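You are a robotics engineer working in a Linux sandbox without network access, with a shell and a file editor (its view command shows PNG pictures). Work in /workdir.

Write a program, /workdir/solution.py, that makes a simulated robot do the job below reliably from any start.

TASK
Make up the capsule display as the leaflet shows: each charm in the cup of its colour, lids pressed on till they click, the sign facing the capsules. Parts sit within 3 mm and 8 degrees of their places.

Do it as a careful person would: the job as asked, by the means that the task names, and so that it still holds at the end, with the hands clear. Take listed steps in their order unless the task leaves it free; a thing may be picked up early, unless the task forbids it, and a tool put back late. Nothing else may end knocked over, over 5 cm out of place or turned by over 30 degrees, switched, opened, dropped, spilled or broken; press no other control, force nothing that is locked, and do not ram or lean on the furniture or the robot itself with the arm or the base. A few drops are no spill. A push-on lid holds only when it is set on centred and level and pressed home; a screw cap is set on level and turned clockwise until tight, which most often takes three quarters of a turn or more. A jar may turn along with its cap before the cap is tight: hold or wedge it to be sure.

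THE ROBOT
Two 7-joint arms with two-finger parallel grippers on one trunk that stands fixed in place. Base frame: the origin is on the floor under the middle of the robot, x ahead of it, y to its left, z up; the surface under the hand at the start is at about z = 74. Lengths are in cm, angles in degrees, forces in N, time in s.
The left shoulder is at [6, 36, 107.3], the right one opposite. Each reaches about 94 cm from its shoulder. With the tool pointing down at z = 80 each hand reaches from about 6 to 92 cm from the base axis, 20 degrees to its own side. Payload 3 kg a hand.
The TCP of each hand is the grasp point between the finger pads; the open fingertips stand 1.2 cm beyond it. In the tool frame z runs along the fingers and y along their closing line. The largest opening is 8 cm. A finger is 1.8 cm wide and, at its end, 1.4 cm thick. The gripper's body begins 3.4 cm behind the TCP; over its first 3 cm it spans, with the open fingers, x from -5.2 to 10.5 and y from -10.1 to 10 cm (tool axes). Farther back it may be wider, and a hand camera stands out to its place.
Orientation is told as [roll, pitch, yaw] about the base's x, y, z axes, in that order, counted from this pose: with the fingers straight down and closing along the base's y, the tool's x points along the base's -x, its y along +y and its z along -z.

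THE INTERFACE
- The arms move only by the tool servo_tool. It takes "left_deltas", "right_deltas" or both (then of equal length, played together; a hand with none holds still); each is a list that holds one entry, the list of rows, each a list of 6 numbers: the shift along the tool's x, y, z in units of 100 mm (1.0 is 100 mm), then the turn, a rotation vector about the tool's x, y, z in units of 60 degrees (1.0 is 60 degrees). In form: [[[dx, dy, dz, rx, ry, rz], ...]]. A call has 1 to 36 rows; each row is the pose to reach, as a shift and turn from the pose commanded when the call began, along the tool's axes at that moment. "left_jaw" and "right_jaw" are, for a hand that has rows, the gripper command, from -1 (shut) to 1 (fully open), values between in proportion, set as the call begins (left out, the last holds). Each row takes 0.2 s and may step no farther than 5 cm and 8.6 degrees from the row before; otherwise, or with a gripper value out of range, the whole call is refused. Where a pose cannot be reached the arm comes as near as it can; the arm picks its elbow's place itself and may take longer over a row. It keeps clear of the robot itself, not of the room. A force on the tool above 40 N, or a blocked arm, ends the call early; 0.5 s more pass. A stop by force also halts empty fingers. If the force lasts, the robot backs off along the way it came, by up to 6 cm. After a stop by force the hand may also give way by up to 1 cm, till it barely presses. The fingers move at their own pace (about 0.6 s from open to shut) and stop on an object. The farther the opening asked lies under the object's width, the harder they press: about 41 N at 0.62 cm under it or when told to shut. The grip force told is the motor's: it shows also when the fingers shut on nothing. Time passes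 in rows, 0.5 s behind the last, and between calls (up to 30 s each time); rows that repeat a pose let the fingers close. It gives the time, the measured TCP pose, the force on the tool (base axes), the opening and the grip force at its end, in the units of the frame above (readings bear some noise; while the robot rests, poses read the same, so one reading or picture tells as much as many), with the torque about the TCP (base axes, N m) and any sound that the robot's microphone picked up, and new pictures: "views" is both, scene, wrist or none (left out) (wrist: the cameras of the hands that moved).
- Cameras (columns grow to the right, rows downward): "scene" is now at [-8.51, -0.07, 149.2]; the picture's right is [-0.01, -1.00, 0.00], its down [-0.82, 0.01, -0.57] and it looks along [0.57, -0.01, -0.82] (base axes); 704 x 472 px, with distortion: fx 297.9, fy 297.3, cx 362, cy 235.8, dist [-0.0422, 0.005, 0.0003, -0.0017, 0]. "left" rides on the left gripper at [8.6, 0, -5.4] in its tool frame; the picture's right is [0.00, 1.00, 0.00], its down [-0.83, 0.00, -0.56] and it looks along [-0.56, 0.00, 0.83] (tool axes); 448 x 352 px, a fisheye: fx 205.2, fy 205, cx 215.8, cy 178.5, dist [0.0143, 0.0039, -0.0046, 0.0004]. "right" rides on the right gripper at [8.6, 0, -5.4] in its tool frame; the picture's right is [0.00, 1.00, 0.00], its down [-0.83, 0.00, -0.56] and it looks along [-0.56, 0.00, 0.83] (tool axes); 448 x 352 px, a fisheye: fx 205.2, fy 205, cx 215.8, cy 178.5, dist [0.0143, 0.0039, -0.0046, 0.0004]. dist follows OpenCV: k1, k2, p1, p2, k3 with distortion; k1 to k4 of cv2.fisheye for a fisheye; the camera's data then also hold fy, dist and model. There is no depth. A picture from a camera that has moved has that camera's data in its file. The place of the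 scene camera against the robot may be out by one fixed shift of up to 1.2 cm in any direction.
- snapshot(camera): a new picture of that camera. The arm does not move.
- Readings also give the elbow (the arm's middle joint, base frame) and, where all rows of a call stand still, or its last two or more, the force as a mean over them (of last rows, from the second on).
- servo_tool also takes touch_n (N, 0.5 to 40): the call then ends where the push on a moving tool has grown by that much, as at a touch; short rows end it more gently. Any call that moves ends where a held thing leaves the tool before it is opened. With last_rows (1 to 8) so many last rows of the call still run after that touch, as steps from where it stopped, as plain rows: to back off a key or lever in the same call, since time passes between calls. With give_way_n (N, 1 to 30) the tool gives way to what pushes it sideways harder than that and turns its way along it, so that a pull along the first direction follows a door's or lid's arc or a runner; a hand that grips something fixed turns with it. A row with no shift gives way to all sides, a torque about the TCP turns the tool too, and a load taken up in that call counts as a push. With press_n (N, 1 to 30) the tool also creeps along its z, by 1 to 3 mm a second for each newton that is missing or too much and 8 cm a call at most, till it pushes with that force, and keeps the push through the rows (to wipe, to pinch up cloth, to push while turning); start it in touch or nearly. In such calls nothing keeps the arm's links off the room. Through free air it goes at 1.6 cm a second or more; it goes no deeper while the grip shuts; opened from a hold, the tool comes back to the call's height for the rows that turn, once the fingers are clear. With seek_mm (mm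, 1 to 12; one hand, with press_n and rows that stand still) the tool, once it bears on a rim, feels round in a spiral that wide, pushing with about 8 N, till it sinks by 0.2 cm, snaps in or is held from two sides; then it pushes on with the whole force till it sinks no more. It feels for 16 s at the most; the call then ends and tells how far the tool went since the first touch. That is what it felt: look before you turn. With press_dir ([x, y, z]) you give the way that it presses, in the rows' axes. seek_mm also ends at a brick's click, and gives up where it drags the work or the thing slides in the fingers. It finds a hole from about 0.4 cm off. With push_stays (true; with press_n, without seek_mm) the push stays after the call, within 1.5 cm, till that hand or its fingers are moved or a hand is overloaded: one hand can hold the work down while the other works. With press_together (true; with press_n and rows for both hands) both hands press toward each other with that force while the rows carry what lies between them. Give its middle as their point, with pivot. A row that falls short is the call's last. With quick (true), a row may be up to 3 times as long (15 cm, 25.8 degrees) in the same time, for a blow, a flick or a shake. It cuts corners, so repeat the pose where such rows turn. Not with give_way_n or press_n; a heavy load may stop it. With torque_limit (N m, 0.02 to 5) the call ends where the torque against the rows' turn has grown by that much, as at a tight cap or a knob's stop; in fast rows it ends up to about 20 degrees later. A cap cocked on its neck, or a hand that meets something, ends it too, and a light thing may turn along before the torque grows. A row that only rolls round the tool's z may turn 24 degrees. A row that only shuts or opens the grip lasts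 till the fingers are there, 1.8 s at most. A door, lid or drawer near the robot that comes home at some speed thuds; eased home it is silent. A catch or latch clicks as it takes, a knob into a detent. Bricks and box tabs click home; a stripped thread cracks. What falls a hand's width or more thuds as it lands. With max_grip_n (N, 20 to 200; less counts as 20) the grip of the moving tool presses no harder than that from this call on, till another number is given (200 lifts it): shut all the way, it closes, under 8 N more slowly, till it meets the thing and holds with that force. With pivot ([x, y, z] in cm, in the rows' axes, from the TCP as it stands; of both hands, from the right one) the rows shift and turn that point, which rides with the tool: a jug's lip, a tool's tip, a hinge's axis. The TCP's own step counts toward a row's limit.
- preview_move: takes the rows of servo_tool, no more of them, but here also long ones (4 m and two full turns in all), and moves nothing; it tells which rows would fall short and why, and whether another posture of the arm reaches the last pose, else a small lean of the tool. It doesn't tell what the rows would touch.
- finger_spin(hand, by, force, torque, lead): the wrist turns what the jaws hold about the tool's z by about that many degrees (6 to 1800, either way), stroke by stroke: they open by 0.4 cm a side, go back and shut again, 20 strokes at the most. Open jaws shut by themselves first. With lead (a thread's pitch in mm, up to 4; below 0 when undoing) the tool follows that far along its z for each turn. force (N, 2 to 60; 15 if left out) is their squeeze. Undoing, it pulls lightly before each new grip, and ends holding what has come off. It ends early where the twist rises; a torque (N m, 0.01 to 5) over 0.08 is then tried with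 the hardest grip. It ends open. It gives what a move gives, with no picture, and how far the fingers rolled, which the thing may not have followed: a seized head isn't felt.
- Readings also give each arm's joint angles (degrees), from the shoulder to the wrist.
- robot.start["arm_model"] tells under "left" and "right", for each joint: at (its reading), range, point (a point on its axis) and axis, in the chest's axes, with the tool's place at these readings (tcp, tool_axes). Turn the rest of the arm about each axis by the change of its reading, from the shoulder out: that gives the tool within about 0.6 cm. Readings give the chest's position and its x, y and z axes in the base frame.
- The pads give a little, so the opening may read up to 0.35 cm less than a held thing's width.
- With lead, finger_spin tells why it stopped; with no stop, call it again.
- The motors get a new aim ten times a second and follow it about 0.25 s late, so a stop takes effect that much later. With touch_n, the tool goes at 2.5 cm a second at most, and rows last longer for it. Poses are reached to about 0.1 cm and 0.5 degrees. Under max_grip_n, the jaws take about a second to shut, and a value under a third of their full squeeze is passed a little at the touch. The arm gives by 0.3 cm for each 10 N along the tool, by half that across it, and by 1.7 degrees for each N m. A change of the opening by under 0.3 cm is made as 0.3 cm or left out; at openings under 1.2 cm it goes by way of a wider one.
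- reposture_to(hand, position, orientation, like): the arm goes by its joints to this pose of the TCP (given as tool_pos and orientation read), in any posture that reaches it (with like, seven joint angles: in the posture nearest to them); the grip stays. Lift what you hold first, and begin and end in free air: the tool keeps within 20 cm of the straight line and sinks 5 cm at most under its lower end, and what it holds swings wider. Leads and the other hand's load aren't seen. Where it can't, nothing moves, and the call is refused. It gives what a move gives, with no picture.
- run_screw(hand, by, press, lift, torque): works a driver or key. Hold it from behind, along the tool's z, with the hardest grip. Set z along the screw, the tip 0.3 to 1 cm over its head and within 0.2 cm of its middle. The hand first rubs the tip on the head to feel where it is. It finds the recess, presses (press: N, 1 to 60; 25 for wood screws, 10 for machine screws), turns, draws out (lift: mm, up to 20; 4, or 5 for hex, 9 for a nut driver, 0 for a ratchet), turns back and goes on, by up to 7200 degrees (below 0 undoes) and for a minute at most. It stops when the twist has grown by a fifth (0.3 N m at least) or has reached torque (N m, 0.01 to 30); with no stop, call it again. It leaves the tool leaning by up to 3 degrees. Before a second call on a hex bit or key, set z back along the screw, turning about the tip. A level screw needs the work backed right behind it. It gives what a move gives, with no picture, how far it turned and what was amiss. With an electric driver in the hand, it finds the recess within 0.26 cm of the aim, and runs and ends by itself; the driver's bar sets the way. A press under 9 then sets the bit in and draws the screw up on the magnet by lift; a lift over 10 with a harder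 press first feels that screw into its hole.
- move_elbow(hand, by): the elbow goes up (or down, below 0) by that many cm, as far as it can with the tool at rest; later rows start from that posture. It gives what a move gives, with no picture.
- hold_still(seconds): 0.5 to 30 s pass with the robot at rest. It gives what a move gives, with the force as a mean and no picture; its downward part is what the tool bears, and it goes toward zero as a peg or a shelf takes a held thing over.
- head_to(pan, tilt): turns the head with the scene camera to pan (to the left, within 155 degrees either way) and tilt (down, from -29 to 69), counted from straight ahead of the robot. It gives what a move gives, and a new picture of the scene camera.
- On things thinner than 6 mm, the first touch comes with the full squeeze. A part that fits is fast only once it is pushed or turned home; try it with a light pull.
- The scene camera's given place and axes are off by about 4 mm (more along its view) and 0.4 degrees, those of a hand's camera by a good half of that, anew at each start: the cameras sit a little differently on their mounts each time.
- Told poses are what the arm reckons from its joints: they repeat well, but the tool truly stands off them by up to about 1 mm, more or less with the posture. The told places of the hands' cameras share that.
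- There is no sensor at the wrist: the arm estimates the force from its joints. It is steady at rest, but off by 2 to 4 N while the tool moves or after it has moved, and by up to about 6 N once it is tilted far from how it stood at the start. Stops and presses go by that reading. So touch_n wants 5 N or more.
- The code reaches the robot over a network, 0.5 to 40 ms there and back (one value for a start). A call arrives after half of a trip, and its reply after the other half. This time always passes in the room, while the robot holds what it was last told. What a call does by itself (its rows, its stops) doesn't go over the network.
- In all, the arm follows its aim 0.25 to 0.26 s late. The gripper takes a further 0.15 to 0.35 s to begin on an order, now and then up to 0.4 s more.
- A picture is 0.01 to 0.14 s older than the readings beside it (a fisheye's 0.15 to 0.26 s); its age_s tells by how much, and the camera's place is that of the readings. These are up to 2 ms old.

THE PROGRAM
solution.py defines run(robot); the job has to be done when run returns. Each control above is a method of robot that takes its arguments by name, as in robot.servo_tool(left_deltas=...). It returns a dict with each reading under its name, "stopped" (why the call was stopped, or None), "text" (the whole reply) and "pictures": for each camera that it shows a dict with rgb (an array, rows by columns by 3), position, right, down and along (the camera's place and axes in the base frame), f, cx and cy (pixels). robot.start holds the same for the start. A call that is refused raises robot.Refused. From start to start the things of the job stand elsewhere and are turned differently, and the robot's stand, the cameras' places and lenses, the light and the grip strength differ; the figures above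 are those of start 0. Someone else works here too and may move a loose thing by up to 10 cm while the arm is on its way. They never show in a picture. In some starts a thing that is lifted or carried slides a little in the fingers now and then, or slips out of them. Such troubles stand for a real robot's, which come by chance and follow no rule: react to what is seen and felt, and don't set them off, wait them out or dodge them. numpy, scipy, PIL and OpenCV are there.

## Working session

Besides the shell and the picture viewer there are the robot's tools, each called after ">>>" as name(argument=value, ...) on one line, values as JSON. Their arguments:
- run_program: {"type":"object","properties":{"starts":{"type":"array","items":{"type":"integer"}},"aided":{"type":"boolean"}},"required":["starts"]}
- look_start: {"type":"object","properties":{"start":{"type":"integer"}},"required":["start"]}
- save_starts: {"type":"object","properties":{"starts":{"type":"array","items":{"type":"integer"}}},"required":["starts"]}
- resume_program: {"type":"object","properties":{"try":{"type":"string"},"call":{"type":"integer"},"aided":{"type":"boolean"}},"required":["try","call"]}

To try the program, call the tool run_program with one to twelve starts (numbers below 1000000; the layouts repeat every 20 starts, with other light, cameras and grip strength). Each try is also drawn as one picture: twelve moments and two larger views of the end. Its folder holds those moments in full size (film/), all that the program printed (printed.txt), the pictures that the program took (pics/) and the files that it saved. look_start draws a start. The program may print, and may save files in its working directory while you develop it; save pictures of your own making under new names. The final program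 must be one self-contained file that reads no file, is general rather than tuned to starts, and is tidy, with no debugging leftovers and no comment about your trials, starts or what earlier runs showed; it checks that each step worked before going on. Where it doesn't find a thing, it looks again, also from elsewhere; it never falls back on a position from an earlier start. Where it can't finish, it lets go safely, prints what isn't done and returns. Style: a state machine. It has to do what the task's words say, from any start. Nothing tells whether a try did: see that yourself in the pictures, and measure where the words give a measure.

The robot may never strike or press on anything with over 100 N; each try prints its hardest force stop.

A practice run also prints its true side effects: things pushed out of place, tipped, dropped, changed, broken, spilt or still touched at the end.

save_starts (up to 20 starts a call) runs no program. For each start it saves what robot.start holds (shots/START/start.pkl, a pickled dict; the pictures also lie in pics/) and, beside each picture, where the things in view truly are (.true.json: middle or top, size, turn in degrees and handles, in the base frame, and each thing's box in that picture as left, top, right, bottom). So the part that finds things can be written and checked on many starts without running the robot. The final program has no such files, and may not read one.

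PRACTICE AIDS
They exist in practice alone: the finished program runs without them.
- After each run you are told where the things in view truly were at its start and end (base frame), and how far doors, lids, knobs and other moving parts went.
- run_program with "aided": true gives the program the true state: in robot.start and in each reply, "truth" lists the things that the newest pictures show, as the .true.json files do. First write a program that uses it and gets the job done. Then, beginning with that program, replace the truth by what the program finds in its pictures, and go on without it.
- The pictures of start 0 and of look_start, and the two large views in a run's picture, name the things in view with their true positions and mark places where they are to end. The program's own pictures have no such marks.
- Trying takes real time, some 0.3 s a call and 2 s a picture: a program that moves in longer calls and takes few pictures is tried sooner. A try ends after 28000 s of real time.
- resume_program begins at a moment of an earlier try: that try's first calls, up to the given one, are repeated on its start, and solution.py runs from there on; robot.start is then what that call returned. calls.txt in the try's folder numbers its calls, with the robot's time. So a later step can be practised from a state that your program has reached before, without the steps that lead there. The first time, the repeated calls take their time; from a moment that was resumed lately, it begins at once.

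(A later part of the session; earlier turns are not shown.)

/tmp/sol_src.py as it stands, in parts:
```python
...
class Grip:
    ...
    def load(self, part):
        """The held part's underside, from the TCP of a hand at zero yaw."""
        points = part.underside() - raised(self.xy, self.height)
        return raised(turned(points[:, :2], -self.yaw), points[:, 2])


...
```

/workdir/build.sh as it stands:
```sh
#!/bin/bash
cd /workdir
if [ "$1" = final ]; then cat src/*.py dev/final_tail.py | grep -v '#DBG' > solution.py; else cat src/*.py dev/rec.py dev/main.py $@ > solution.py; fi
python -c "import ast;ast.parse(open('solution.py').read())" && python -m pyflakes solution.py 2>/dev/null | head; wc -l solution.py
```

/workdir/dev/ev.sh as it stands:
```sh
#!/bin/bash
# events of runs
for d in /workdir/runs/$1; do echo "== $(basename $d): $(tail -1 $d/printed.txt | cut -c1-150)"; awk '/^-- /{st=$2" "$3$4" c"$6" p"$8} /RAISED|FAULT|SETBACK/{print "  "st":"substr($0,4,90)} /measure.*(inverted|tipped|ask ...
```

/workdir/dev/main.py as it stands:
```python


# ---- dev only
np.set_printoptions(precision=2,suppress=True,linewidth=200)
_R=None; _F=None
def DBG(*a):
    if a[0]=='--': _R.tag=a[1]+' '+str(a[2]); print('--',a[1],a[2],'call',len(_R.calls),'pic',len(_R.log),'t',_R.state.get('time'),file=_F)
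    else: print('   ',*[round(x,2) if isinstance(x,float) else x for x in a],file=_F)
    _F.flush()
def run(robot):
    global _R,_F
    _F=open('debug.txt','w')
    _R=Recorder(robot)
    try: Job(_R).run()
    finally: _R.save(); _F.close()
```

```bash
cd /workdir; cat > dev/t_sg5.py <<'EOF'
import pickle,numpy as np,glob,sys,re
for f in sorted(glob.glob(f'/workdir/runs/{sys.argv[1]}/calls.pkl')):
    st,C=pickle.load(open(f,'rb')); txt=open(f.replace('calls.pkl','debug.txt')).read(); s=''
    for m in re.finditer(r"-- (check_sign|leave_sign|right_sign) .* call (\d+)|sign in \[(.*)\]|gap ([\d.]+)",txt):
        if m[3]: s+=f" roll {m[3].split()[3]}"; continue
        if m[4]: s+=f" gap {m[4]}"; continue
        k=int(m[2]); T=C[k-1][2].get('truth') or []
        b=[t for t in T if 'block' in t['name']]; t=[t for t in T if t['name']=='capsule sign']
        s+=f" |{m[1][:5]}"
        if b and t:
            b=b[0];t=t[0]; a=np.radians(b['yaw']); R=np.array([[np.cos(a),np.sin(a)],[-np.sin(a),np.cos(a)]])
            s+=f" {(R@(np.array(t['centre'][:2])-b['centre'][:2]))[1]-3.8:.2f} t{t['tilt']}"
    print(f.split('/')[-2][4:],s)
EOF
python dev/t_sg5.py '029*'
```

```text
start0  |leave -0.00 t0 gap 0.68 |check -0.00 t0 roll -0.02 |check 0.20 t4 roll -3.85 |right 0.20 t4 |leave 0.20 t4 gap 0.58 |check -0.00 t0 roll 0.13
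start1  |leave -0.00 t0 gap 0.53 |check -0.00 t0 roll 0.18 |check 0.20 t4 roll -3.92 |right 0.20 t4 |leave 0.20 t4 gap 0.6 |check -0.00 t0 roll 0.14
start12  |leave -0.00 t0 gap 0.51 |check -0.00 t0 roll 0.3 |check -0.20 t4 roll 3.83 |right -0.20 t4 |leave -0.20 t4 gap 0.65 |check 0.10 t0 roll 0.13
start16  |leave -0.00 t0 gap 0.53 |check -0.00 t0 roll 0.81 |check 0.30 t4 roll -2.87 |right 0.30 t4 |leave 0.30 t4 gap 0.53 |check -0.00 t0 roll 0.66
start18  |leave 0.04 t0 gap 0.7 |check 0.04 t0 roll 0.78 |check -0.18 t4 roll 4.63 |right -0.18 t4 |leave -0.18 t4 gap 0.65 |check 0.04 t0 roll 0.68
start3  |leave 0.08 t0 gap 0.5 |check -0.01 t0 roll -0.03 |check 0.30 t4 roll -3.82 |right 0.30 t4 |leave 0.30 t4 gap 0.62 |check 0.08 t0 roll 0.06
start7  |leave -0.00 t0 gap 0.7 |check -0.00 t0 roll 0.58 |check 0.20 t4 roll -3.61 |right 0.20 t4 |leave 0.20 t4 gap 0.62 |check 0.20 t3 roll -2.51 |right 0.20 t3 |leave 0.20 t3 gap 0.5 |check -0.00 t0 roll 0.44
start9  |leave -0.00 t0 gap 0.52 |check -0.00 t0 roll 0.18 |check 0.20 t4 roll -3.29 |right 0.20 t4 |leave 0.20 t4 gap 0.67 |check -0.00 t0 roll 0.55
```

```bash
cd /workdir; ./build.sh
```

```text
2033 solution.py
```

>>> run_program(starts=[105,111,116,119,118,100,107,101,103,106,109,112], aided=true)

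```text
start 105: the program ran to its end; ended at 810 s after 431 calls; force stops 0; side effects: none; picture: runs/030_start105/film.png
truly, at the start (base frame, cm): capsule display block middle [54.5, -4.2, 75.2], turned -89.0 degrees; capsule cup middle [62.7, 28.8, 75.3], turned -171.0 degrees; heart charm middle [43.1, -6.3, 74.6], turned 41.0 degrees; capsule cup middle [64.9, -11.1, 75.3], turned -161.0 degrees; star charm middle [43.8, -0.7, 74.6], turned -70.0 degrees; capsule cup middle [46.7, 17.6, 75.3], turned 36.0 degrees; dice charm middle [52.2, -30.8, 74.8], turned 89.0 degrees; capsule cup middle [41.0, 6.0, 75.3], turned 45.0 degrees; bear charm middle [36.7, 25.2, 74.6], turned 51.0 degrees; capsule sign middle [63.0, -32.5, 78.8], turned -62.0 degrees; capsule lid middle [33.9, -12.1, 75.3], turned 66.0 degrees; capsule lid middle [33.9, -33.1, 75.3], turned -35.0 degrees; capsule lid middle [58.0, -22.5, 75.3], turned 0.0 degrees; capsule lid middle [41.3, -20.6, 75.3], turned -92.0 degrees; sign rest middle [63.0, -32.5, 75.1], turned -62.0 degrees; bead loop middle [94.9, 19.5, 104.1], turned -86.0 degrees
truly, at the end (base frame, cm): capsule display block middle [54.5, -4.2, 75.2], turned -89.0 degrees; capsule cup middle [52.7, 5.9, 76.7], turned -170.0 degrees; heart charm middle [52.6, 6.0, 76.4], turned -90.0 degrees; capsule cup middle [52.8, -0.9, 76.7], turned 160.0 degrees; star charm middle [52.8, -0.9, 76.4], turned -90.0 degrees; capsule cup middle [52.7, -7.5, 76.7], turned 46.0 degrees; dice charm middle [52.6, -7.5, 76.6], turned -89.0 degrees; capsule cup middle [52.8, -14.4, 76.7], turned 37.0 degrees; bear charm middle [52.9, -14.4, 76.4], turned -90.0 degrees; capsule sign middle [58.3, -4.1, 79.6], turned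 -89.0 degrees; capsule lid middle [52.8, -0.9, 79.0], turned 64.0 degrees; capsule lid middle [52.8, -14.4, 79.0], turned -35.0 degrees; capsule lid middle [52.7, 5.8, 79.0], turned -7.0 degrees; capsule lid middle [52.7, -7.5, 78.9], turned -92.0 degrees; letter bead middle [44.9, 50.4, 75.6], turned -95.0 degrees; flower bead middle [44.9, 45.8, 75.4], turned -90.0 degrees
The display is made up.

start 111: the program ran to its end; ended at 762 s after 387 calls; force stops 0; side effects: none; picture: runs/030_start111/film.png
truly, at the start (base frame, cm): capsule display block middle [54.4, 11.0, 75.2], turned 90.0 degrees; capsule cup middle [49.2, 33.3, 75.3], turned -85.0 degrees; heart charm middle [42.5, 6.3, 74.6], turned -43.0 degrees; capsule cup middle [35.5, 5.4, 75.3], turned -86.0 degrees; star charm middle [30.8, -9.5, 74.6], turned 114.0 degrees; capsule cup middle [31.6, 12.8, 75.3], turned 126.0 degrees; dice charm middle [42.0, -1.2, 74.8], turned -76.0 degrees; capsule cup middle [39.7, 23.9, 75.3], turned -113.0 degrees; bear charm middle [33.1, 41.0, 74.6], turned 82.0 degrees; capsule sign middle [48.4, -18.2, 78.8], turned -85.0 degrees; capsule lid middle [28.6, -23.5, 75.3], turned 121.0 degrees; capsule lid middle [66.2, -25.3, 75.3], turned -96.0 degrees; capsule lid middle [38.3, -12.2, 75.3], turned 158.0 degrees; capsule lid middle [37.1, -24.4, 75.3], turned 59.0 degrees; leaflet middle [74.8, 11.5, 87.3], turned -86.0 degrees; sign rest middle [48.4, -18.2, 75.1], turned -85.0 degrees
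truly, at the end (base frame, cm): capsule display block middle [54.4, 10.9, 75.2], turned 90.0 degrees; capsule cup middle [56.2, 0.8, 76.7], turned -85.0 degrees; heart charm middle [56.4, 0.8, 76.4], turned 90.0 degrees; capsule cup middle [56.2, 7.6, 76.7], turned -105.0 degrees; star charm middle [56.1, 7.6, 76.4], turned 90.0 degrees; capsule cup middle [56.1, 14.3, 76.7], turned 142.0 degrees; dice charm middle [56.3, 14.2, 76.6], turned 90.0 degrees; capsule cup middle [56.2, 21.1, 76.7], turned -113.0 degrees; bear charm middle [56.2, 21.1, 76.4], turned 89.0 degrees; capsule sign middle [50.6, 11.0, 79.6], turned 90.0 degrees; capsule lid middle [56.1, 14.3, 79.0], turned 135.0 degrees; capsule lid middle [56.3, 21.1, 79.0], turned -83.0 degrees; capsule lid middle [56.2, 0.8, 78.9], turned 159.0 degrees; capsule lid middle [56.2, 7.7, 79.0], turned 77.0 degrees; screw-on key ring middle [39.9, 46.5, 77.0], turned -90.0 degrees; star bead middle [40.0, 51.2, 75.4], turned -90.0 degrees
The display is made up.

start 116: the program ran to its end; ended at 855 s after 435 calls; force stops 0; side effects: none; picture: runs/030_start116/film.png
truly, at the start (base frame, cm): capsule display block middle [56.7, 12.5, 75.2], turned 89.0 degrees; capsule cup middle [31.7, 17.3, 75.3], turned 0.0 degrees; heart charm middle [40.9, 18.2, 74.6], turned 2.0 degrees; capsule cup middle [34.2, 25.6, 75.3], turned 96.0 degrees; star charm middle [52.7, -6.7, 74.6], turned 101.0 degrees; capsule cup middle [34.9, -8.6, 75.3], turned -172.0 degrees; dice charm middle [64.1, -14.9, 74.8], turned 145.0 degrees; capsule cup middle [33.8, 42.1, 75.3], turned -112.0 degrees; bear charm middle [42.7, 38.0, 74.6], turned -151.0 degrees; capsule sign middle [57.1, -17.2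, 78.8], turned -73.0 degrees; capsule lid middle [40.1, 6.9, 75.3], turned 119.0 degrees; capsule lid middle [33.1, -25.1, 75.3], turned 54.0 degrees; capsule lid middle [41.9, -16.3, 75.3], turned -81.0 degrees; capsule lid middle [44.5, -4.0, 75.3], turned 73.0 degrees; sign rest middle [57.1, -17.2, 75.1], turned -73.0 degrees; screw-on key ring middle [44.9, 46.5, 77.0], turned -90.0 degrees
truly, at the end (base frame, cm): capsule display block middle [56.7, 12.5, 75.2], turned 89.0 degrees; capsule cup middle [58.5, 2.2, 76.7], turned -1.0 degrees; heart charm middle [58.6, 2.2, 76.4], turned 89.0 degrees; capsule cup middle [58.6, 8.9, 76.7], turned 106.0 degrees; capsule cup middle [58.7, 16.0, 76.7], turned -167.0 degrees; capsule cup middle [58.7, 22.6, 76.7], turned -112.0 degrees; capsule sign middle [53.0, 12.6, 79.6], turned 89.0 degrees; capsule lid middle [58.7, 8.9, 79.0], turned 138.0 degrees; capsule lid middle [58.7, 22.6, 79.0], turned 40.0 degrees; capsule lid middle [58.7, 15.9, 79.0], turned -78.0 degrees; capsule lid middle [58.5, 2.2, 78.9], turned 74.0 degrees; screw-on key ring middle [44.9, 46.5, 77.0], turned -90.0 degrees; star bead middle [45.0, 51.2, 75.4], turned -90.0 degrees; flower bead middle [44.9, 55.8, 75.4], turned -90.0 degrees; letter bead middle [44.9, 60.4, 75.6], turned -95.0 degrees; spare bead middle [50.5, 51.2, 75.6], turned -86.0 degrees
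The display is made up.

start 119: the program ran to its end; ended at 729 s after 380 calls; force stops 0; side effects: none; picture: runs/030_start119/film.png
truly, at the start (base frame, cm): capsule display block middle [62.0, -2.1, 75.2], turned -89.0 degrees; capsule cup middle [68.8, 26.7, 75.3], turned 56.0 degrees; heart charm middle [51.3, 1.5, 74.6], turned 101.0 degrees; capsule cup middle [49.5, 31.5, 75.3], turned -180.0 degrees; star charm middle [62.1, 24.5, 74.6], turned 80.0 degrees; capsule cup middle [43.0, 24.8, 75.3], turned 77.0 degrees; dice charm middle [44.6, 0.8, 74.8], turned -21.0 degrees; capsule cup middle [46.7, 16.3, 75.3], turned 71.0 degrees; bear charm middle [49.2, -16.6, 74.6], turned 36.0 degrees; capsule sign middle [74.8, -22.8, 78.8], turned -108.0 degrees; capsule lid middle [41.1, -9.1, 75.3], turned 142.0 degrees; capsule lid middle [43.0, -33.0, 75.3], turned -90.0 degrees; capsule lid middle [51.7, -28.1, 75.3], turned -153.0 degrees; capsule lid middle [39.3, -19.7, 75.3], turned 145.0 degrees; sign rest middle [74.8, -22.8, 75.1], turned -108.0 degrees; leaflet middle [84.7, 12.2, 87.3], turned -88.0 degrees
truly, at the end (base frame, cm): capsule display block middle [62.0, -2.3, 75.2], turned -89.0 degrees; capsule cup middle [60.1, 7.9, 76.7], turned 56.0 degrees; heart charm middle [60.1, 8.0, 76.4], turned -91.0 degrees; capsule cup middle [60.2, 1.2, 76.7], turned -179.0 degrees; star charm middle [60.3, 1.2, 76.4], turned -89.0 degrees; capsule cup middle [60.3, -5.6, 76.7], turned 77.0 degrees; dice charm middle [60.3, -5.6, 76.6], turned -90.0 degrees; capsule cup middle [60.4, -12.4, 76.7], turned 71.0 degrees; capsule sign middle [65.8, -2.2, 79.6], turned -89.0 degrees; capsule lid middle [60.1, 7.9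, 78.9], turned 104.0 degrees; capsule lid middle [60.4, -12.3, 79.0], turned -89.0 degrees; capsule lid middle [60.4, -5.6, 79.0], turned -152.0 degrees; capsule lid middle [60.2, 1.2, 78.9], turned 146.0 degrees; letter bead middle [49.9, 55.4, 75.6], turned -95.0 degrees; flower bead middle [49.9, 50.8, 75.4], turned -90.0 degrees; star bead middle [50.0, 46.2, 75.4], turned -90.0 degrees
The display is made up.

start 118: the program ran to its end; ended at 759 s after 418 calls; force stops 0; side effects: none; picture: runs/030_start118/film.png
truly, at the start (base frame, cm): capsule display block middle [64.3, -12.7, 75.2], turned -22.0 degrees; capsule cup middle [56.9, 16.1, 75.3], turned -3.0 degrees; heart charm middle [75.4, -26.8, 74.6], turned -159.0 degrees; capsule cup middle [50.4, 32.8, 75.3], turned 73.0 degrees; star charm middle [51.2, 16.1, 74.6], turned -116.0 degrees; capsule cup middle [49.4, 8.3, 75.3], turned 128.0 degrees; dice charm middle [50.5, 1.9, 74.8], turned -111.0 degrees; capsule cup middle [63.7, 5.1, 75.3], turned -131.0 degrees; bear charm middle [69.8, 12.1, 74.6], turned -95.0 degrees; capsule sign middle [74.8, -34.6, 78.8], turned -54.0 degrees; capsule lid middle [49.4, -39.3, 75.3], turned -81.0 degrees; capsule lid middle [64.0, -30.2, 75.3], turned 121.0 degrees; capsule lid middle [55.8, -30.2, 75.3], turned -139.0 degrees; capsule lid middle [47.7, -31.4, 75.3], turned -163.0 degrees; sign rest middle [74.8, -34.6, 75.1], turned -54.0 degrees; screw-on key ring middle [59.9, 31.5, 77.0], turned -90.0 degrees
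truly, at the end (base frame, cm): capsule display block middle [64.1, -12.5, 75.2], turned -22.0 degrees; capsule cup middle [54.0, -10.2, 76.7], turned -6.0 degrees; capsule cup middle [60.3, -13.0, 76.7], turned 72.0 degrees; capsule cup middle [66.7, -15.5, 76.7], turned 136.0 degrees; capsule cup middle [72.9, -18.0, 76.7], turned -133.0 degrees; bear charm middle [72.9, -18.0, 76.4], turned -24.0 degrees; capsule sign middle [65.6, -9.0, 79.6], turned -22.0 degrees; capsule lid middle [72.9, -18.0, 79.0], turned -83.0 degrees; capsule lid middle [54.0, -10.2, 79.0], turned 118.0 degrees; capsule lid middle [60.3, -13.0, 79.0], turned -140.0 degrees; capsule lid middle [66.6, -15.5, 79.0], turned -156.0 degrees; letter bead middle [59.9, 45.4, 75.6], turned -95.0 degrees; flower bead middle [59.9, 40.8, 75.4], turned -90.0 degrees; star bead middle [60.0, 36.2, 75.4], turned -90.0 degrees; spare bead middle [65.5, 45.4, 75.6], turned -89.0 degrees; bead bar middle [68.5, 58.5, 81.0], turned -90.0 degrees
The display is made up.

start 100: the program ran to its end; ended at 851 s after 449 calls; force stops 0; side effects: none; picture: runs/030_start100/film.png
truly, at the start (base frame, cm): capsule display block middle [53.0, 15.2, 75.2], turned -90.0 degrees; capsule cup middle [31.1, 11.8, 75.3], turned 173.0 degrees; heart charm middle [37.2, -6.3, 74.6], turned 31.0 degrees; capsule cup middle [30.6, 19.3, 75.3], turned 88.0 degrees; star charm middle [43.1, -4.1, 74.6], turned 62.0 degrees; capsule cup middle [43.9, 34.6, 75.3], turned -32.0 degrees; dice charm middle [61.5, 13.3, 74.8], turned -133.0 degrees; capsule cup middle [61.6, 35.0, 75.3], turned 69.0 degrees; bear charm middle [42.5, 12.2, 74.6], turned -138.0 degrees; capsule sign middle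 [42.9, -17.1, 78.8], turned -65.0 degrees; capsule lid middle [28.5, 2.4, 75.3], turned 81.0 degrees; capsule lid middle [39.3, 6.0, 75.3], turned -5.0 degrees; capsule lid middle [51.1, -6.3, 75.3], turned 112.0 degrees; capsule lid middle [27.7, -20.2, 75.3], turned -53.0 degrees; sign rest middle [42.9, -17.1, 75.1], turned -65.0 degrees; leaflet middle [76.1, 8.3, 87.3], turned -90.0 degrees
truly, at the end (base frame, cm): capsule display block middle [52.8, 15.5, 75.2], turned -89.0 degrees; capsule cup middle [51.0, 25.8, 76.7], turned 174.0 degrees; heart charm middle [51.0, 25.7, 76.4], turned -89.0 degrees; capsule cup middle [51.1, 18.9, 76.7], turned 88.0 degrees; star charm middle [51.1, 18.8, 76.4], turned -89.0 degrees; capsule cup middle [51.1, 12.0, 76.7], turned -29.0 degrees; dice charm middle [51.1, 12.0, 76.6], turned -90.0 degrees; capsule cup middle [51.2, 5.2, 76.7], turned 72.0 degrees; bear charm middle [51.2, 5.2, 76.4], turned -88.0 degrees; capsule sign middle [56.6, 15.5, 79.6], turned -89.0 degrees; capsule lid middle [51.1, 12.0, 78.9], turned 81.0 degrees; capsule lid middle [51.0, 25.7, 79.0], turned -6.0 degrees; capsule lid middle [51.1, 18.9, 78.9], turned 75.0 degrees; capsule lid middle [51.2, 5.2, 78.9], turned -51.0 degrees; screw-on key ring middle [39.9, 51.5, 77.0], turned -90.0 degrees; star bead middle [40.0, 56.2, 75.4], turned -90.0 degrees
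The display is made up.

start 107: the program ran to its end; ended at 755 s after 399 calls; force stops 0; side effects: none; picture: runs/030_start107/film.png
truly, at the start (base frame, cm): capsule display block middle [59.5, -9.0, 75.2], turned -90.0 degrees; capsule cup middle [50.1, 11.2, 75.3], turned 88.0 degrees; heart charm middle [42.5, -14.8, 74.6], turned -160.0 degrees; capsule cup middle [69.9, -10.0, 75.3], turned 127.0 degrees; star charm middle [36.5, -24.8, 74.6], turned -72.0 degrees; capsule cup middle [47.4, 20.6, 75.3], turned 180.0 degrees; dice charm middle [55.4, -27.0, 74.8], turned 38.0 degrees; capsule cup middle [56.2, 19.3, 75.3], turned -143.0 degrees; bear charm middle [41.4, 17.7, 74.6], turned -161.0 degrees; capsule sign middle [67.0, -38.3, 78.8], turned -103.0 degrees; capsule lid middle [43.8, -22.9, 75.3], turned 16.0 degrees; capsule lid middle [45.9, -0.2, 75.3], turned 77.0 degrees; capsule lid middle [58.1, -35.4, 75.3], turned -33.0 degrees; capsule lid middle [59.2, -43.0, 75.3], turned 0.0 degrees; sign rest middle [67.0, -38.3, 75.1], turned -103.0 degrees; screw-on key ring middle [49.9, 31.5, 77.0], turned -90.0 degrees
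truly, at the end (base frame, cm): capsule display block middle [59.6, -9.2, 75.2], turned -90.0 degrees; capsule cup middle [57.8, 1.0, 76.7], turned 88.0 degrees; heart charm middle [57.7, 1.1, 76.4], turned -91.0 degrees; capsule cup middle [57.8, -5.7, 76.7], turned 86.0 degrees; star charm middle [58.0, -5.7, 76.4], turned -90.0 degrees; capsule cup middle [57.8, -12.5, 76.7], turned -164.0 degrees; capsule cup middle [57.8, -19.3, 76.7], turned -146.0 degrees; capsule sign middle [63.4, -9.2, 79.6], turned -90.0 degrees; capsule lid middle [57.8, -5.7, 78.9], turned 15.0 degrees; capsule lid middle [57.8, 1.0, 79.0], turned 76.0 degrees; capsule lid middle [57.8, -12.5, 78.9], turned -43.0 degrees; capsule lid middle [57.8, -19.3, 79.0], turned -10.0 degrees; letter bead middle [49.9, 45.4, 75.6], turned -95.0 degrees; flower bead middle [49.9, 40.8, 75.4], turned -90.0 degrees; bead bar middle [58.5, 58.5, 81.0], turned -90.0 degrees; spare bead middle [55.5, 45.4, 75.6], turned -89.0 degrees
The display is made up.

start 101: the program ran to its end; ended at 860 s after 438 calls; force stops 0; side effects: none; picture: runs/030_start101/film.png
truly, at the start (base frame, cm): capsule display block middle [48.4, 5.5, 75.2], turned -91.0 degrees; capsule cup middle [36.8, -5.8, 75.3], turned 152.0 degrees; heart charm middle [29.7, -2.1, 74.6], turned 28.0 degrees; capsule cup middle [55.5, 24.4, 75.3], turned 69.0 degrees; star charm middle [36.7, 4.4, 74.6], turned 123.0 degrees; capsule cup middle [38.1, 27.3, 75.3], turned -179.0 degrees; dice charm middle [32.0, -17.4, 74.8], turned -58.0 degrees; capsule cup middle [60.5, 33.4, 75.3], turned 122.0 degrees; bear charm middle [53.6, 36.3, 74.6], turned 177.0 degrees; capsule sign middle [49.8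, -23.0, 78.8], turned -74.0 degrees; capsule lid middle [39.1, -15.5, 75.3], turned -92.0 degrees; capsule lid middle [59.3, -11.7, 75.3], turned -105.0 degrees; capsule lid middle [29.2, -24.9, 75.3], turned 171.0 degrees; capsule lid middle [40.5, -25.9, 75.3], turned 87.0 degrees; bead loop middle [89.9, 29.5, 104.1], turned -86.0 degrees; leaflet middle [76.1, 2.1, 87.3], turned -87.0 degrees
truly, at the end (base frame, cm): capsule display block middle [48.4, 5.5, 75.2], turned -91.0 degrees; capsule cup middle [46.9, 15.8, 76.7], turned 152.0 degrees; heart charm middle [46.7, 15.8, 76.4], turned -91.0 degrees; capsule cup middle [46.8, 8.9, 76.7], turned 70.0 degrees; star charm middle [46.8, 8.8, 76.4], turned -90.0 degrees; capsule cup middle [46.6, 2.1, 76.7], turned -151.0 degrees; dice charm middle [46.7, 2.2, 76.6], turned -91.0 degrees; capsule cup middle [46.4, -4.6, 76.7], turned 119.0 degrees; bear charm middle [46.6, -4.6, 76.4], turned -92.0 degrees; capsule sign middle [52.2, 5.5, 79.6], turned -91.0 degrees; capsule lid middle [46.8, 8.9, 78.9], turned -94.0 degrees; capsule lid middle [46.9, 15.8, 79.0], turned -46.0 degrees; capsule lid middle [46.7, 2.1, 79.0], turned 164.0 degrees; capsule lid middle [46.4, -4.6, 78.9], turned 95.0 degrees; screw-on key ring middle [39.9, 46.5, 77.0], turned -90.0 degrees; star bead middle [40.0, 51.2, 75.4], turned -90.0 degrees
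Not done: blue charm

start 103: the program ran to its end; ended at 748 s after 399 calls; force stops 0; side effects: none; picture: runs/030_start103/film.png
truly, at the start (base frame, cm): capsule display block middle [69.3, -6.5, 75.2], turned -77.0 degrees; capsule cup middle [48.4, 0.5, 75.3], turned 46.0 degrees; heart charm middle [43.3, 14.0, 74.6], turned 48.0 degrees; capsule cup middle [45.1, 31.4, 75.3], turned -172.0 degrees; star charm middle [50.2, 15.9, 74.6], turned -34.0 degrees; capsule cup middle [56.9, 18.1, 75.3], turned 106.0 degrees; dice charm middle [41.6, -36.7, 74.8], turned 162.0 degrees; capsule cup middle [61.1, 26.2, 75.3], turned 15.0 degrees; bear charm middle [50.1, -20.0, 74.6], turned -167.0 degrees; capsule sign middle [70.7, -30.3, 78.8], turned -74.0 degrees; capsule lid middle [50.0, -25.8, 75.3], turned 16.0 degrees; capsule lid middle [47.3, -35.8, 75.3], turned 163.0 degrees; capsule lid middle [55.4, -13.5, 75.3], turned -76.0 degrees; capsule lid middle [60.3, -31.3, 75.3], turned 41.0 degrees; screw-on key ring middle [54.9, 36.5, 77.0], turned -90.0 degrees; cracked bead middle [66.1, 36.6, 75.6], turned -95.0 degrees
truly, at the end (base frame, cm): capsule display block middle [69.1, -6.4, 75.2], turned -77.0 degrees; capsule cup middle [65.1, 3.3, 76.7], turned 48.0 degrees; heart charm middle [65.0, 3.1, 76.4], turned -76.0 degrees; capsule cup middle [66.6, -3.4, 76.7], turned 150.0 degrees; star charm middle [66.9, -3.5, 76.4], turned -77.0 degrees; capsule cup middle [68.2, -10.1, 76.7], turned 81.0 degrees; dice charm middle [68.2, -10.0, 76.6], turned -78.0 degrees; capsule cup middle [69.7, -16.6, 76.7], turned 8.0 degrees; bear charm middle [69.9, -16.6, 76.4], turned -77.0 degrees; capsule sign middle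 [72.8, -5.6, 79.6], turned -77.0 degrees; capsule lid middle [66.6, -3.4, 79.0], turned 8.0 degrees; capsule lid middle [69.7, -16.6, 78.9], turned 157.0 degrees; capsule lid middle [65.1, 3.3, 79.0], turned -83.0 degrees; capsule lid middle [68.2, -10.0, 79.0], turned 15.0 degrees; letter bead middle [54.9, 50.4, 75.6], turned -95.0 degrees; flower bead middle [54.9, 45.8, 75.4], turned -90.0 degrees
The display is made up.

start 106: the program ran to its end; ended at 763 s after 405 calls; force stops 0; side effects: none; picture: runs/030_start106/film.png
truly, at the start (base frame, cm): capsule display block middle [64.0, -10.6, 75.2], turned 100.0 degrees; capsule cup middle [59.5, 22.8, 75.3], turned -8.0 degrees; heart charm middle [49.1, -4.2, 74.6], turned 65.0 degrees; capsule cup middle [48.4, -13.2, 75.3], turned -107.0 degrees; star charm middle [74.5, 8.2, 74.6], turned -37.0 degrees; capsule cup middle [38.8, 5.1, 75.3], turned 124.0 degrees; dice charm middle [52.1, -39.5, 74.8], turned 151.0 degrees; capsule cup middle [37.9, 24.2, 75.3], turned -9.0 degrees; bear charm middle [53.1, 5.6, 74.6], turned 166.0 degrees; capsule sign middle [67.5, -35.4, 78.8], turned -69.0 degrees; capsule lid middle [48.8, -21.3, 75.3], turned 73.0 degrees; capsule lid middle [40.1, -22.4, 75.3], turned -63.0 degrees; capsule lid middle [54.9, -31.3, 75.3], turned -69.0 degrees; capsule lid middle [42.5, -30.8, 75.3], turned -84.0 degrees; leaflet middle [84.1, -17.5, 87.3], turned -91.0 degrees; cracked bead middle [61.1, 31.6, 75.6], turned -95.0 degrees
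truly, at the end (base frame, cm): capsule display block middle [63.9, -10.7, 75.2], turned 100.0 degrees; capsule cup middle [67.6, -20.3, 76.7], turned -6.0 degrees; heart charm middle [67.6, -20.3, 76.4], turned 100.0 degrees; capsule cup middle [66.3, -13.7, 76.7], turned -106.0 degrees; star charm middle [66.2, -13.7, 76.4], turned 100.0 degrees; capsule cup middle [65.1, -6.9, 76.7], turned 124.0 degrees; dice charm middle [65.2, -7.0, 76.6], turned 100.0 degrees; capsule cup middle [64.0, -0.3, 76.7], turned -9.0 degrees; bear charm middle [63.9, -0.4, 76.4], turned 98.0 degrees; capsule sign middle [60.2, -11.3, 79.6], turned 100.0 degrees; capsule lid middle [67.5, -20.3, 79.0], turned 64.0 degrees; capsule lid middle [64.0, -0.3, 79.0], turned -64.0 degrees; capsule lid middle [66.3, -13.7, 79.0], turned -67.0 degrees; capsule lid middle [65.1, -6.9, 78.9], turned -83.0 degrees; letter bead middle [49.9, 45.4, 75.6], turned -95.0 degrees; flower bead middle [49.9, 40.8, 75.4], turned -90.0 degrees
The display is made up.

start 109: the program ran to its end; ended at 864 s after 466 calls; force stops 0; side effects: none; picture: runs/030_start109/film.png
truly, at the start (base frame, cm): capsule display block middle [49.5, 6.0, 75.2], turned -90.0 degrees; capsule cup middle [41.3, 34.3, 75.3], turned 167.0 degrees; heart charm middle [27.9, 5.1, 74.6], turned 4.0 degrees; capsule cup middle [36.1, 13.3, 75.3], turned 99.0 degrees; star charm middle [61.5, 8.2, 74.6], turned 176.0 degrees; capsule cup middle [37.9, 21.5, 75.3], turned -94.0 degrees; dice charm middle [28.2, 14.5, 74.8], turned 107.0 degrees; capsule cup middle [45.8, 25.7, 75.3], turned -18.0 degrees; bear charm middle [27.0, 21.7, 74.6], turned 9.0 degrees; capsule sign middle [46.9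, -19.2, 78.8], turned -70.0 degrees; capsule lid middle [28.3, -14.1, 75.3], turned -152.0 degrees; capsule lid middle [59.9, -12.5, 75.3], turned -90.0 degrees; capsule lid middle [36.1, 2.8, 75.3], turned -37.0 degrees; capsule lid middle [36.6, -28.1, 75.3], turned 163.0 degrees; bead loop middle [89.9, 29.5, 104.1], turned -86.0 degrees; sign rest middle [46.9, -19.2, 75.1], turned -70.0 degrees
truly, at the end (base frame, cm): capsule display block middle [49.5, 5.9, 75.2], turned -90.0 degrees; capsule cup middle [47.8, 16.1, 76.7], turned 166.0 degrees; heart charm middle [47.6, 16.1, 76.4], turned -90.0 degrees; capsule cup middle [47.8, 9.4, 76.7], turned 99.0 degrees; star charm middle [47.9, 9.5, 76.4], turned -91.0 degrees; capsule cup middle [47.7, 2.6, 76.7], turned -84.0 degrees; dice charm middle [47.8, 2.5, 76.6], turned -90.0 degrees; capsule cup middle [47.8, -4.1, 76.7], turned -15.0 degrees; bear charm middle [47.8, -4.1, 76.4], turned -92.0 degrees; capsule sign middle [53.3, 6.0, 79.6], turned -90.0 degrees; capsule lid middle [47.7, 2.6, 79.0], turned -166.0 degrees; capsule lid middle [47.8, 9.4, 78.9], turned -49.0 degrees; capsule lid middle [47.8, 16.1, 79.0], turned -37.0 degrees; capsule lid middle [47.8, -4.1, 79.0], turned 164.0 degrees; screw-on key ring middle [39.9, 46.5, 77.0], turned -90.0 degrees; star bead middle [40.0, 51.2, 75.4], turned -90.0 degrees
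The display is made up.

start 112: the program ran to its end; ended at 743 s after 383 calls; force stops 0; side effects: none; picture: runs/030_start112/film.png
truly, at the start (base frame, cm): capsule display block middle [60.3, -9.1, 75.2], turned -90.0 degrees; capsule cup middle [50.9, 18.2, 75.3], turned -74.0 degrees; heart charm middle [50.8, -21.6, 74.6], turned -102.0 degrees; capsule cup middle [39.4, -0.1, 75.3], turned -29.0 degrees; star charm middle [70.2, -9.6, 74.6], turned 49.0 degrees; capsule cup middle [43.7, 15.8, 75.3], turned 175.0 degrees; dice charm middle [43.9, 6.5, 74.8], turned 50.0 degrees; capsule cup middle [69.6, 18.3, 75.3], turned 164.0 degrees; bear charm middle [49.7, -4.4, 74.6], turned -23.0 degrees; capsule sign middle [57.5, -34.3, 78.8], turned -78.0 degrees; capsule lid middle [41.9, -22.2, 75.3], turned 172.0 degrees; capsule lid middle [44.7, -32.5, 75.3], turned -151.0 degrees; capsule lid middle [43.2, -9.8, 75.3], turned -156.0 degrees; capsule lid middle [78.1, -33.1, 75.3], turned 39.0 degrees; sign rest middle [57.5, -34.3, 75.1], turned -78.0 degrees; cracked bead middle [61.1, 31.6, 75.6], turned -95.0 degrees
truly, at the end (base frame, cm): capsule display block middle [60.3, -9.1, 75.2], turned -90.0 degrees; capsule cup middle [58.6, 1.0, 76.7], turned -74.0 degrees; heart charm middle [58.4, 0.9, 76.4], turned -91.0 degrees; capsule cup middle [58.5, -5.6, 76.7], turned -30.0 degrees; star charm middle [58.7, -5.7, 76.4], turned -89.0 degrees; capsule cup middle [58.6, -12.6, 76.7], turned 175.0 degrees; dice charm middle [58.6, -12.6, 76.6], turned -93.0 degrees; capsule cup middle [58.6, -19.3, 76.7], turned 145.0 degrees; bear charm middle [58.7, -19.4, 76.4], turned -87.0 degrees; capsule sign middle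 [64.1, -9.0, 79.6], turned -90.0 degrees; capsule lid middle [58.5, -5.6, 79.0], turned 152.0 degrees; capsule lid middle [58.6, -12.5, 79.0], turned -140.0 degrees; capsule lid middle [58.6, 1.0, 78.9], turned -156.0 degrees; capsule lid middle [58.6, -19.3, 79.0], turned 40.0 degrees; letter bead middle [49.9, 45.4, 75.6], turned -95.0 degrees; flower bead middle [49.9, 40.8, 75.4], turned -90.0 degrees
The display is made up.
```

```bash
cd /workdir; python dev/score.py '030*'; dev/ev.sh '030*' 14
```

```text
030_start100 The display is made up. |heart 0.27 0° t0 z76.4 |star 0.08 0° t0 z76.4 |dice 0.08 -1° t0 z76.6 |bear 0.08 1° t0 z76.4 |sign 0.07 0° t0 z79.6 |lids 79.0/0 78.9/0 78.9/0 78.9/0
030_start101 Not done: blue charm |heart 0.07 0° t0 z76.4 |star 0.13 1° t0 z76.4 |dice 0.17 0° t0 z76.6 |bear 0.14 -1° t0 z76.4 |sign 0.07 0° t0 z79.6 |lids 79.0/0 78.9/0 79.0/0 78.9/0
030_start103 The display is made up. |heart 0.04 1° t0 z76.4 |star 0.20 0° t0 z76.4 |dice 0.15 -1° t0 z76.6 |bear 0.25 0° t0 z76.4 |sign 0.05 0° t0 z79.6 |lids 79.0/0 79.0/0 79.0/0 78.9/0
030_start105 The display is made up. |heart 0.17 -1° t0 z76.4 |star 0.08 -1° t0 z76.4 |dice 0.21 0° t0 z76.6 |bear 0.04 -1° t0 z76.4 |sign 0.03 0° t0 z79.6 |lids 79.0/0 79.0/0 78.9/0 79.0/0
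030_start106 The display is made up. |heart 0.13 0° t0 z76.4 |star 0.08 0° t0 z76.4 |dice 0.12 0° t0 z76.6 |bear 0.07 -2° t0 z76.4 |sign 0.07 0° t0 z79.6 |lids 79.0/0 79.0/0 78.9/0 79.0/0
030_start107 The display is made up. |heart 0.10 -1° t0 z76.4 |star 0.13 0° t0 z76.4 |dice 0.14 0° t0 z76.6 |bear 0.05 -1° t0 z76.4 |sign 0.00 0° t0 z79.6 |lids 79.0/0 78.9/0 78.9/0 79.0/0
030_start109 The display is made up. |heart 0.01 0° t0 z76.4 |star 0.22 -1° t0 z76.4 |dice 0.10 0° t0 z76.6 |bear 0.21 -2° t0 z76.4 |sign 0.10 0° t0 z79.6 |lids 79.0/0 78.9/0 79.0/0 79.0/0
030_start111 The display is made up. |heart 0.15 0° t0 z76.4 |star 0.10 0° t0 z76.4 |dice 0.14 0° t0 z76.6 |bear 0.05 -1° t0 z76.4 |sign 0.10 0° t0 z79.6 |lids 78.9/0 79.0/0 79.0/0 79.0/0
030_start112 The display is made up. |heart 0.20 -1° t0 z76.4 |star 0.08 1° t0 z76.4 |dice 0.14 -3° t0 z76.6 |bear 0.18 3° t0 z76.4 |sign 0.10 0° t0 z79.6 |lids 78.9/0 79.0/0 79.0/0 79.0/0
030_start116 The display is made up. |heart 0.20 0° t0 z76.4 |star 0.15 0° t0 z76.4 |dice 0.19 7° t0 z76.6 |bear 0.07 0° t0 z76.4 |sign 0.10 0° t0 z79.6 |lids 78.9/0 79.0/0 79.0/0 79.0/0
030_start118 The display is made up. |heart 0.21 0° t0 z76.4 |star 0.14 0° t0 z76.4 |dice 0.13 0° t0 z76.6 |bear 0.06 -2° t0 z76.4 |sign 0.08 0° t0 z79.6 |lids 79.0/0 79.0/0 79.0/0 79.0/0
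030_start119 The display is made up. |heart 0.22 -2° t0 z76.4 |star 0.14 0° t0 z76.4 |dice 0.14 -1° t0 z76.6 |bear 0.08 -1° t0 z76.4 |sign 0.03 0° t0 z79.6 |lids 78.9/0 78.9/0 79.0/0 79.0/0
== 030_start100: The display is made up.
  set_down (charm,pink) c122 p37: SETBACK 1 locate
  set_down (charm,blue) c194 p55: SETBACK 1 locate
  set_down (charm,green) c237 p66: SETBACK 1 locate
  slot_sign (sign,teal) c413 p110: SETBACK 1 line_up
  regrip_sign (sign,teal) c424 p112: SETBACK 2 line_up
== 030_start101: Not done: blue charm
  set_down (charm,blue) c180 p51: SETBACK 1 locate
== 030_start103: The display is made up.
  set_down (cup,green) c102 p31: SETBACK 1 locate
  approach (cup,green) c107 p32: measure cup [40.82 23.35 74.    0.    0.    0.  ] inverted
  approach (cup,green) c107 p32: SETBACK 2 locate
  approach (cup,green) c112 p34: measure cup [40.83 23.33 74.    0.    0.    0.  ] inverted
  approach (cup,green) c112 p34: SETBACK 3 locate
  approach (cup,green) c116 p36: measure cup [40.79 23.34 74.    0.    0.    0.  ] inverted
  approach (cup,green) c116 p36: SETBACK 4 locate
  approach (cup,green) c120 p38: measure cup [40.82 23.35 74.    0.    0.    0.  ] inverted
  approach (cup,green) c120 p38: SETBACK 5 locate
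== 030_start105: The display is made up.
  carry (cup,blue) c78 p25: RAISED stopped in row 9 (left hand): the held thing left the tool; the commanded pose is 
  recover (cup,blue) c79 p25: SETBACK 2 search
  search (cup,blue) c80 p25: SETBACK 3 locate
  carry (charm,green) c230 p64: RAISED stopped in row 25 (right hand): the held thing left the tool; the commanded pose i
  recover (charm,green) c231 p64: SETBACK 2 search
  search (charm,green) c232 p64: SETBACK 3 locate
  locate (lid,green) c353 p93: measure lid [27.39  3.93 74.    0.    0.    0.  ] None
  locate (lid,green) c353 p93: SETBACK 1 locate
  regrip_sign (sign,teal) c406 p110: SETBACK 1 line_up
== 030_start106: The display is made up.
  search (cup,pink) c25 p9: SETBACK 1 locate
  set_down (cup,pink) c38 p14: SETBACK 2 locate
  set_down (charm,yellow) c171 p49: SETBACK 1 locate
== 030_start107: The display is made up.
  approach (charm,pink) c114 p34: SETBACK 1 locate
  search (charm,pink) c118 p36: SETBACK 2 locate
  set_down (charm,pink) c132 p41: SETBACK 3 locate
  line_up (lid,green) c345 p93: SETBACK 1 find_block
== 030_start109: The display is made up.
  carry (lid,blue) c291 p78: RAISED stopped in row 11 (left hand): the held thing left the tool; the commanded pose is
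  recover (lid,blue) c292 p78: SETBACK 2 search
  search (lid,blue) c293 p78: SETBACK 3 locate
  carry (lid,green) c352 p93: RAISED stopped in row 13 (right hand): the held thing left the tool; the commanded pose i
  recover (lid,green) c353 p93: SETBACK 2 search
  search (lid,green) c354 p93: SETBACK 3 locate
== 030_start111: The display is made up.
  carry (lid,green) c310 p83: RAISED stopped in row 18 (right hand): the held thing left the tool; the commanded pose i
  recover (lid,green) c311 p83: SETBACK 2 search
  search (lid,green) c312 p83: SETBACK 3 locate
  line_up (lid,green) c328 p88: SETBACK 4 find_block
== 030_start112: The display is made up.
  set_down (charm,pink) c124 p37: SETBACK 1 locate
== 030_start116: The display is made up.
  carry (cup,yellow) c56 p19: RAISED stopped in row 27 (left hand): the held thing left the tool; the commanded pose is
  recover (cup,yellow) c57 p19: SETBACK 2 check_cup
  set_down (charm,blue) c184 p51: SETBACK 1 locate
  check_lid (lid,yellow) c294 p77: SETBACK 1 search
  search (lid,yellow) c296 p78: SETBACK 2 locate
  locate (lid,yellow) c298 p79: measure lid [59.41  9.4  74.62  0.    0.    0.  ] askew
  approach (lid,yellow) c300 p80: measure lid [58.86  9.17 77.65  0.    0.    0.  ] askew
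  set_down (lid,yellow) c310 p83: SETBACK 3 locate
== 030_start118: The display is made up.
  approach (cup,pink) c25 p10: SETBACK 1 locate
  locate (cup,pink) c29 p12: SETBACK 2 locate
  set_down (charm,pink) c130 p41: SETBACK 1 locate
  set_down (charm,green) c236 p67: SETBACK 1 locate
  locate (lid,blue) c323 p88: measure lid [42.56 -3.05 74.    0.    0.    0.  ] None
  locate (lid,blue) c323 p88: SETBACK 1 locate
  locate (lid,blue) c325 p89: measure lid [42.79 -0.13 74.    0.    0.    0.  ] None
  locate (lid,blue) c325 p89: SETBACK 2 locate
== 030_start119: The display is made up.
  set_down (charm,pink) c122 p37: SETBACK 1 locate
```

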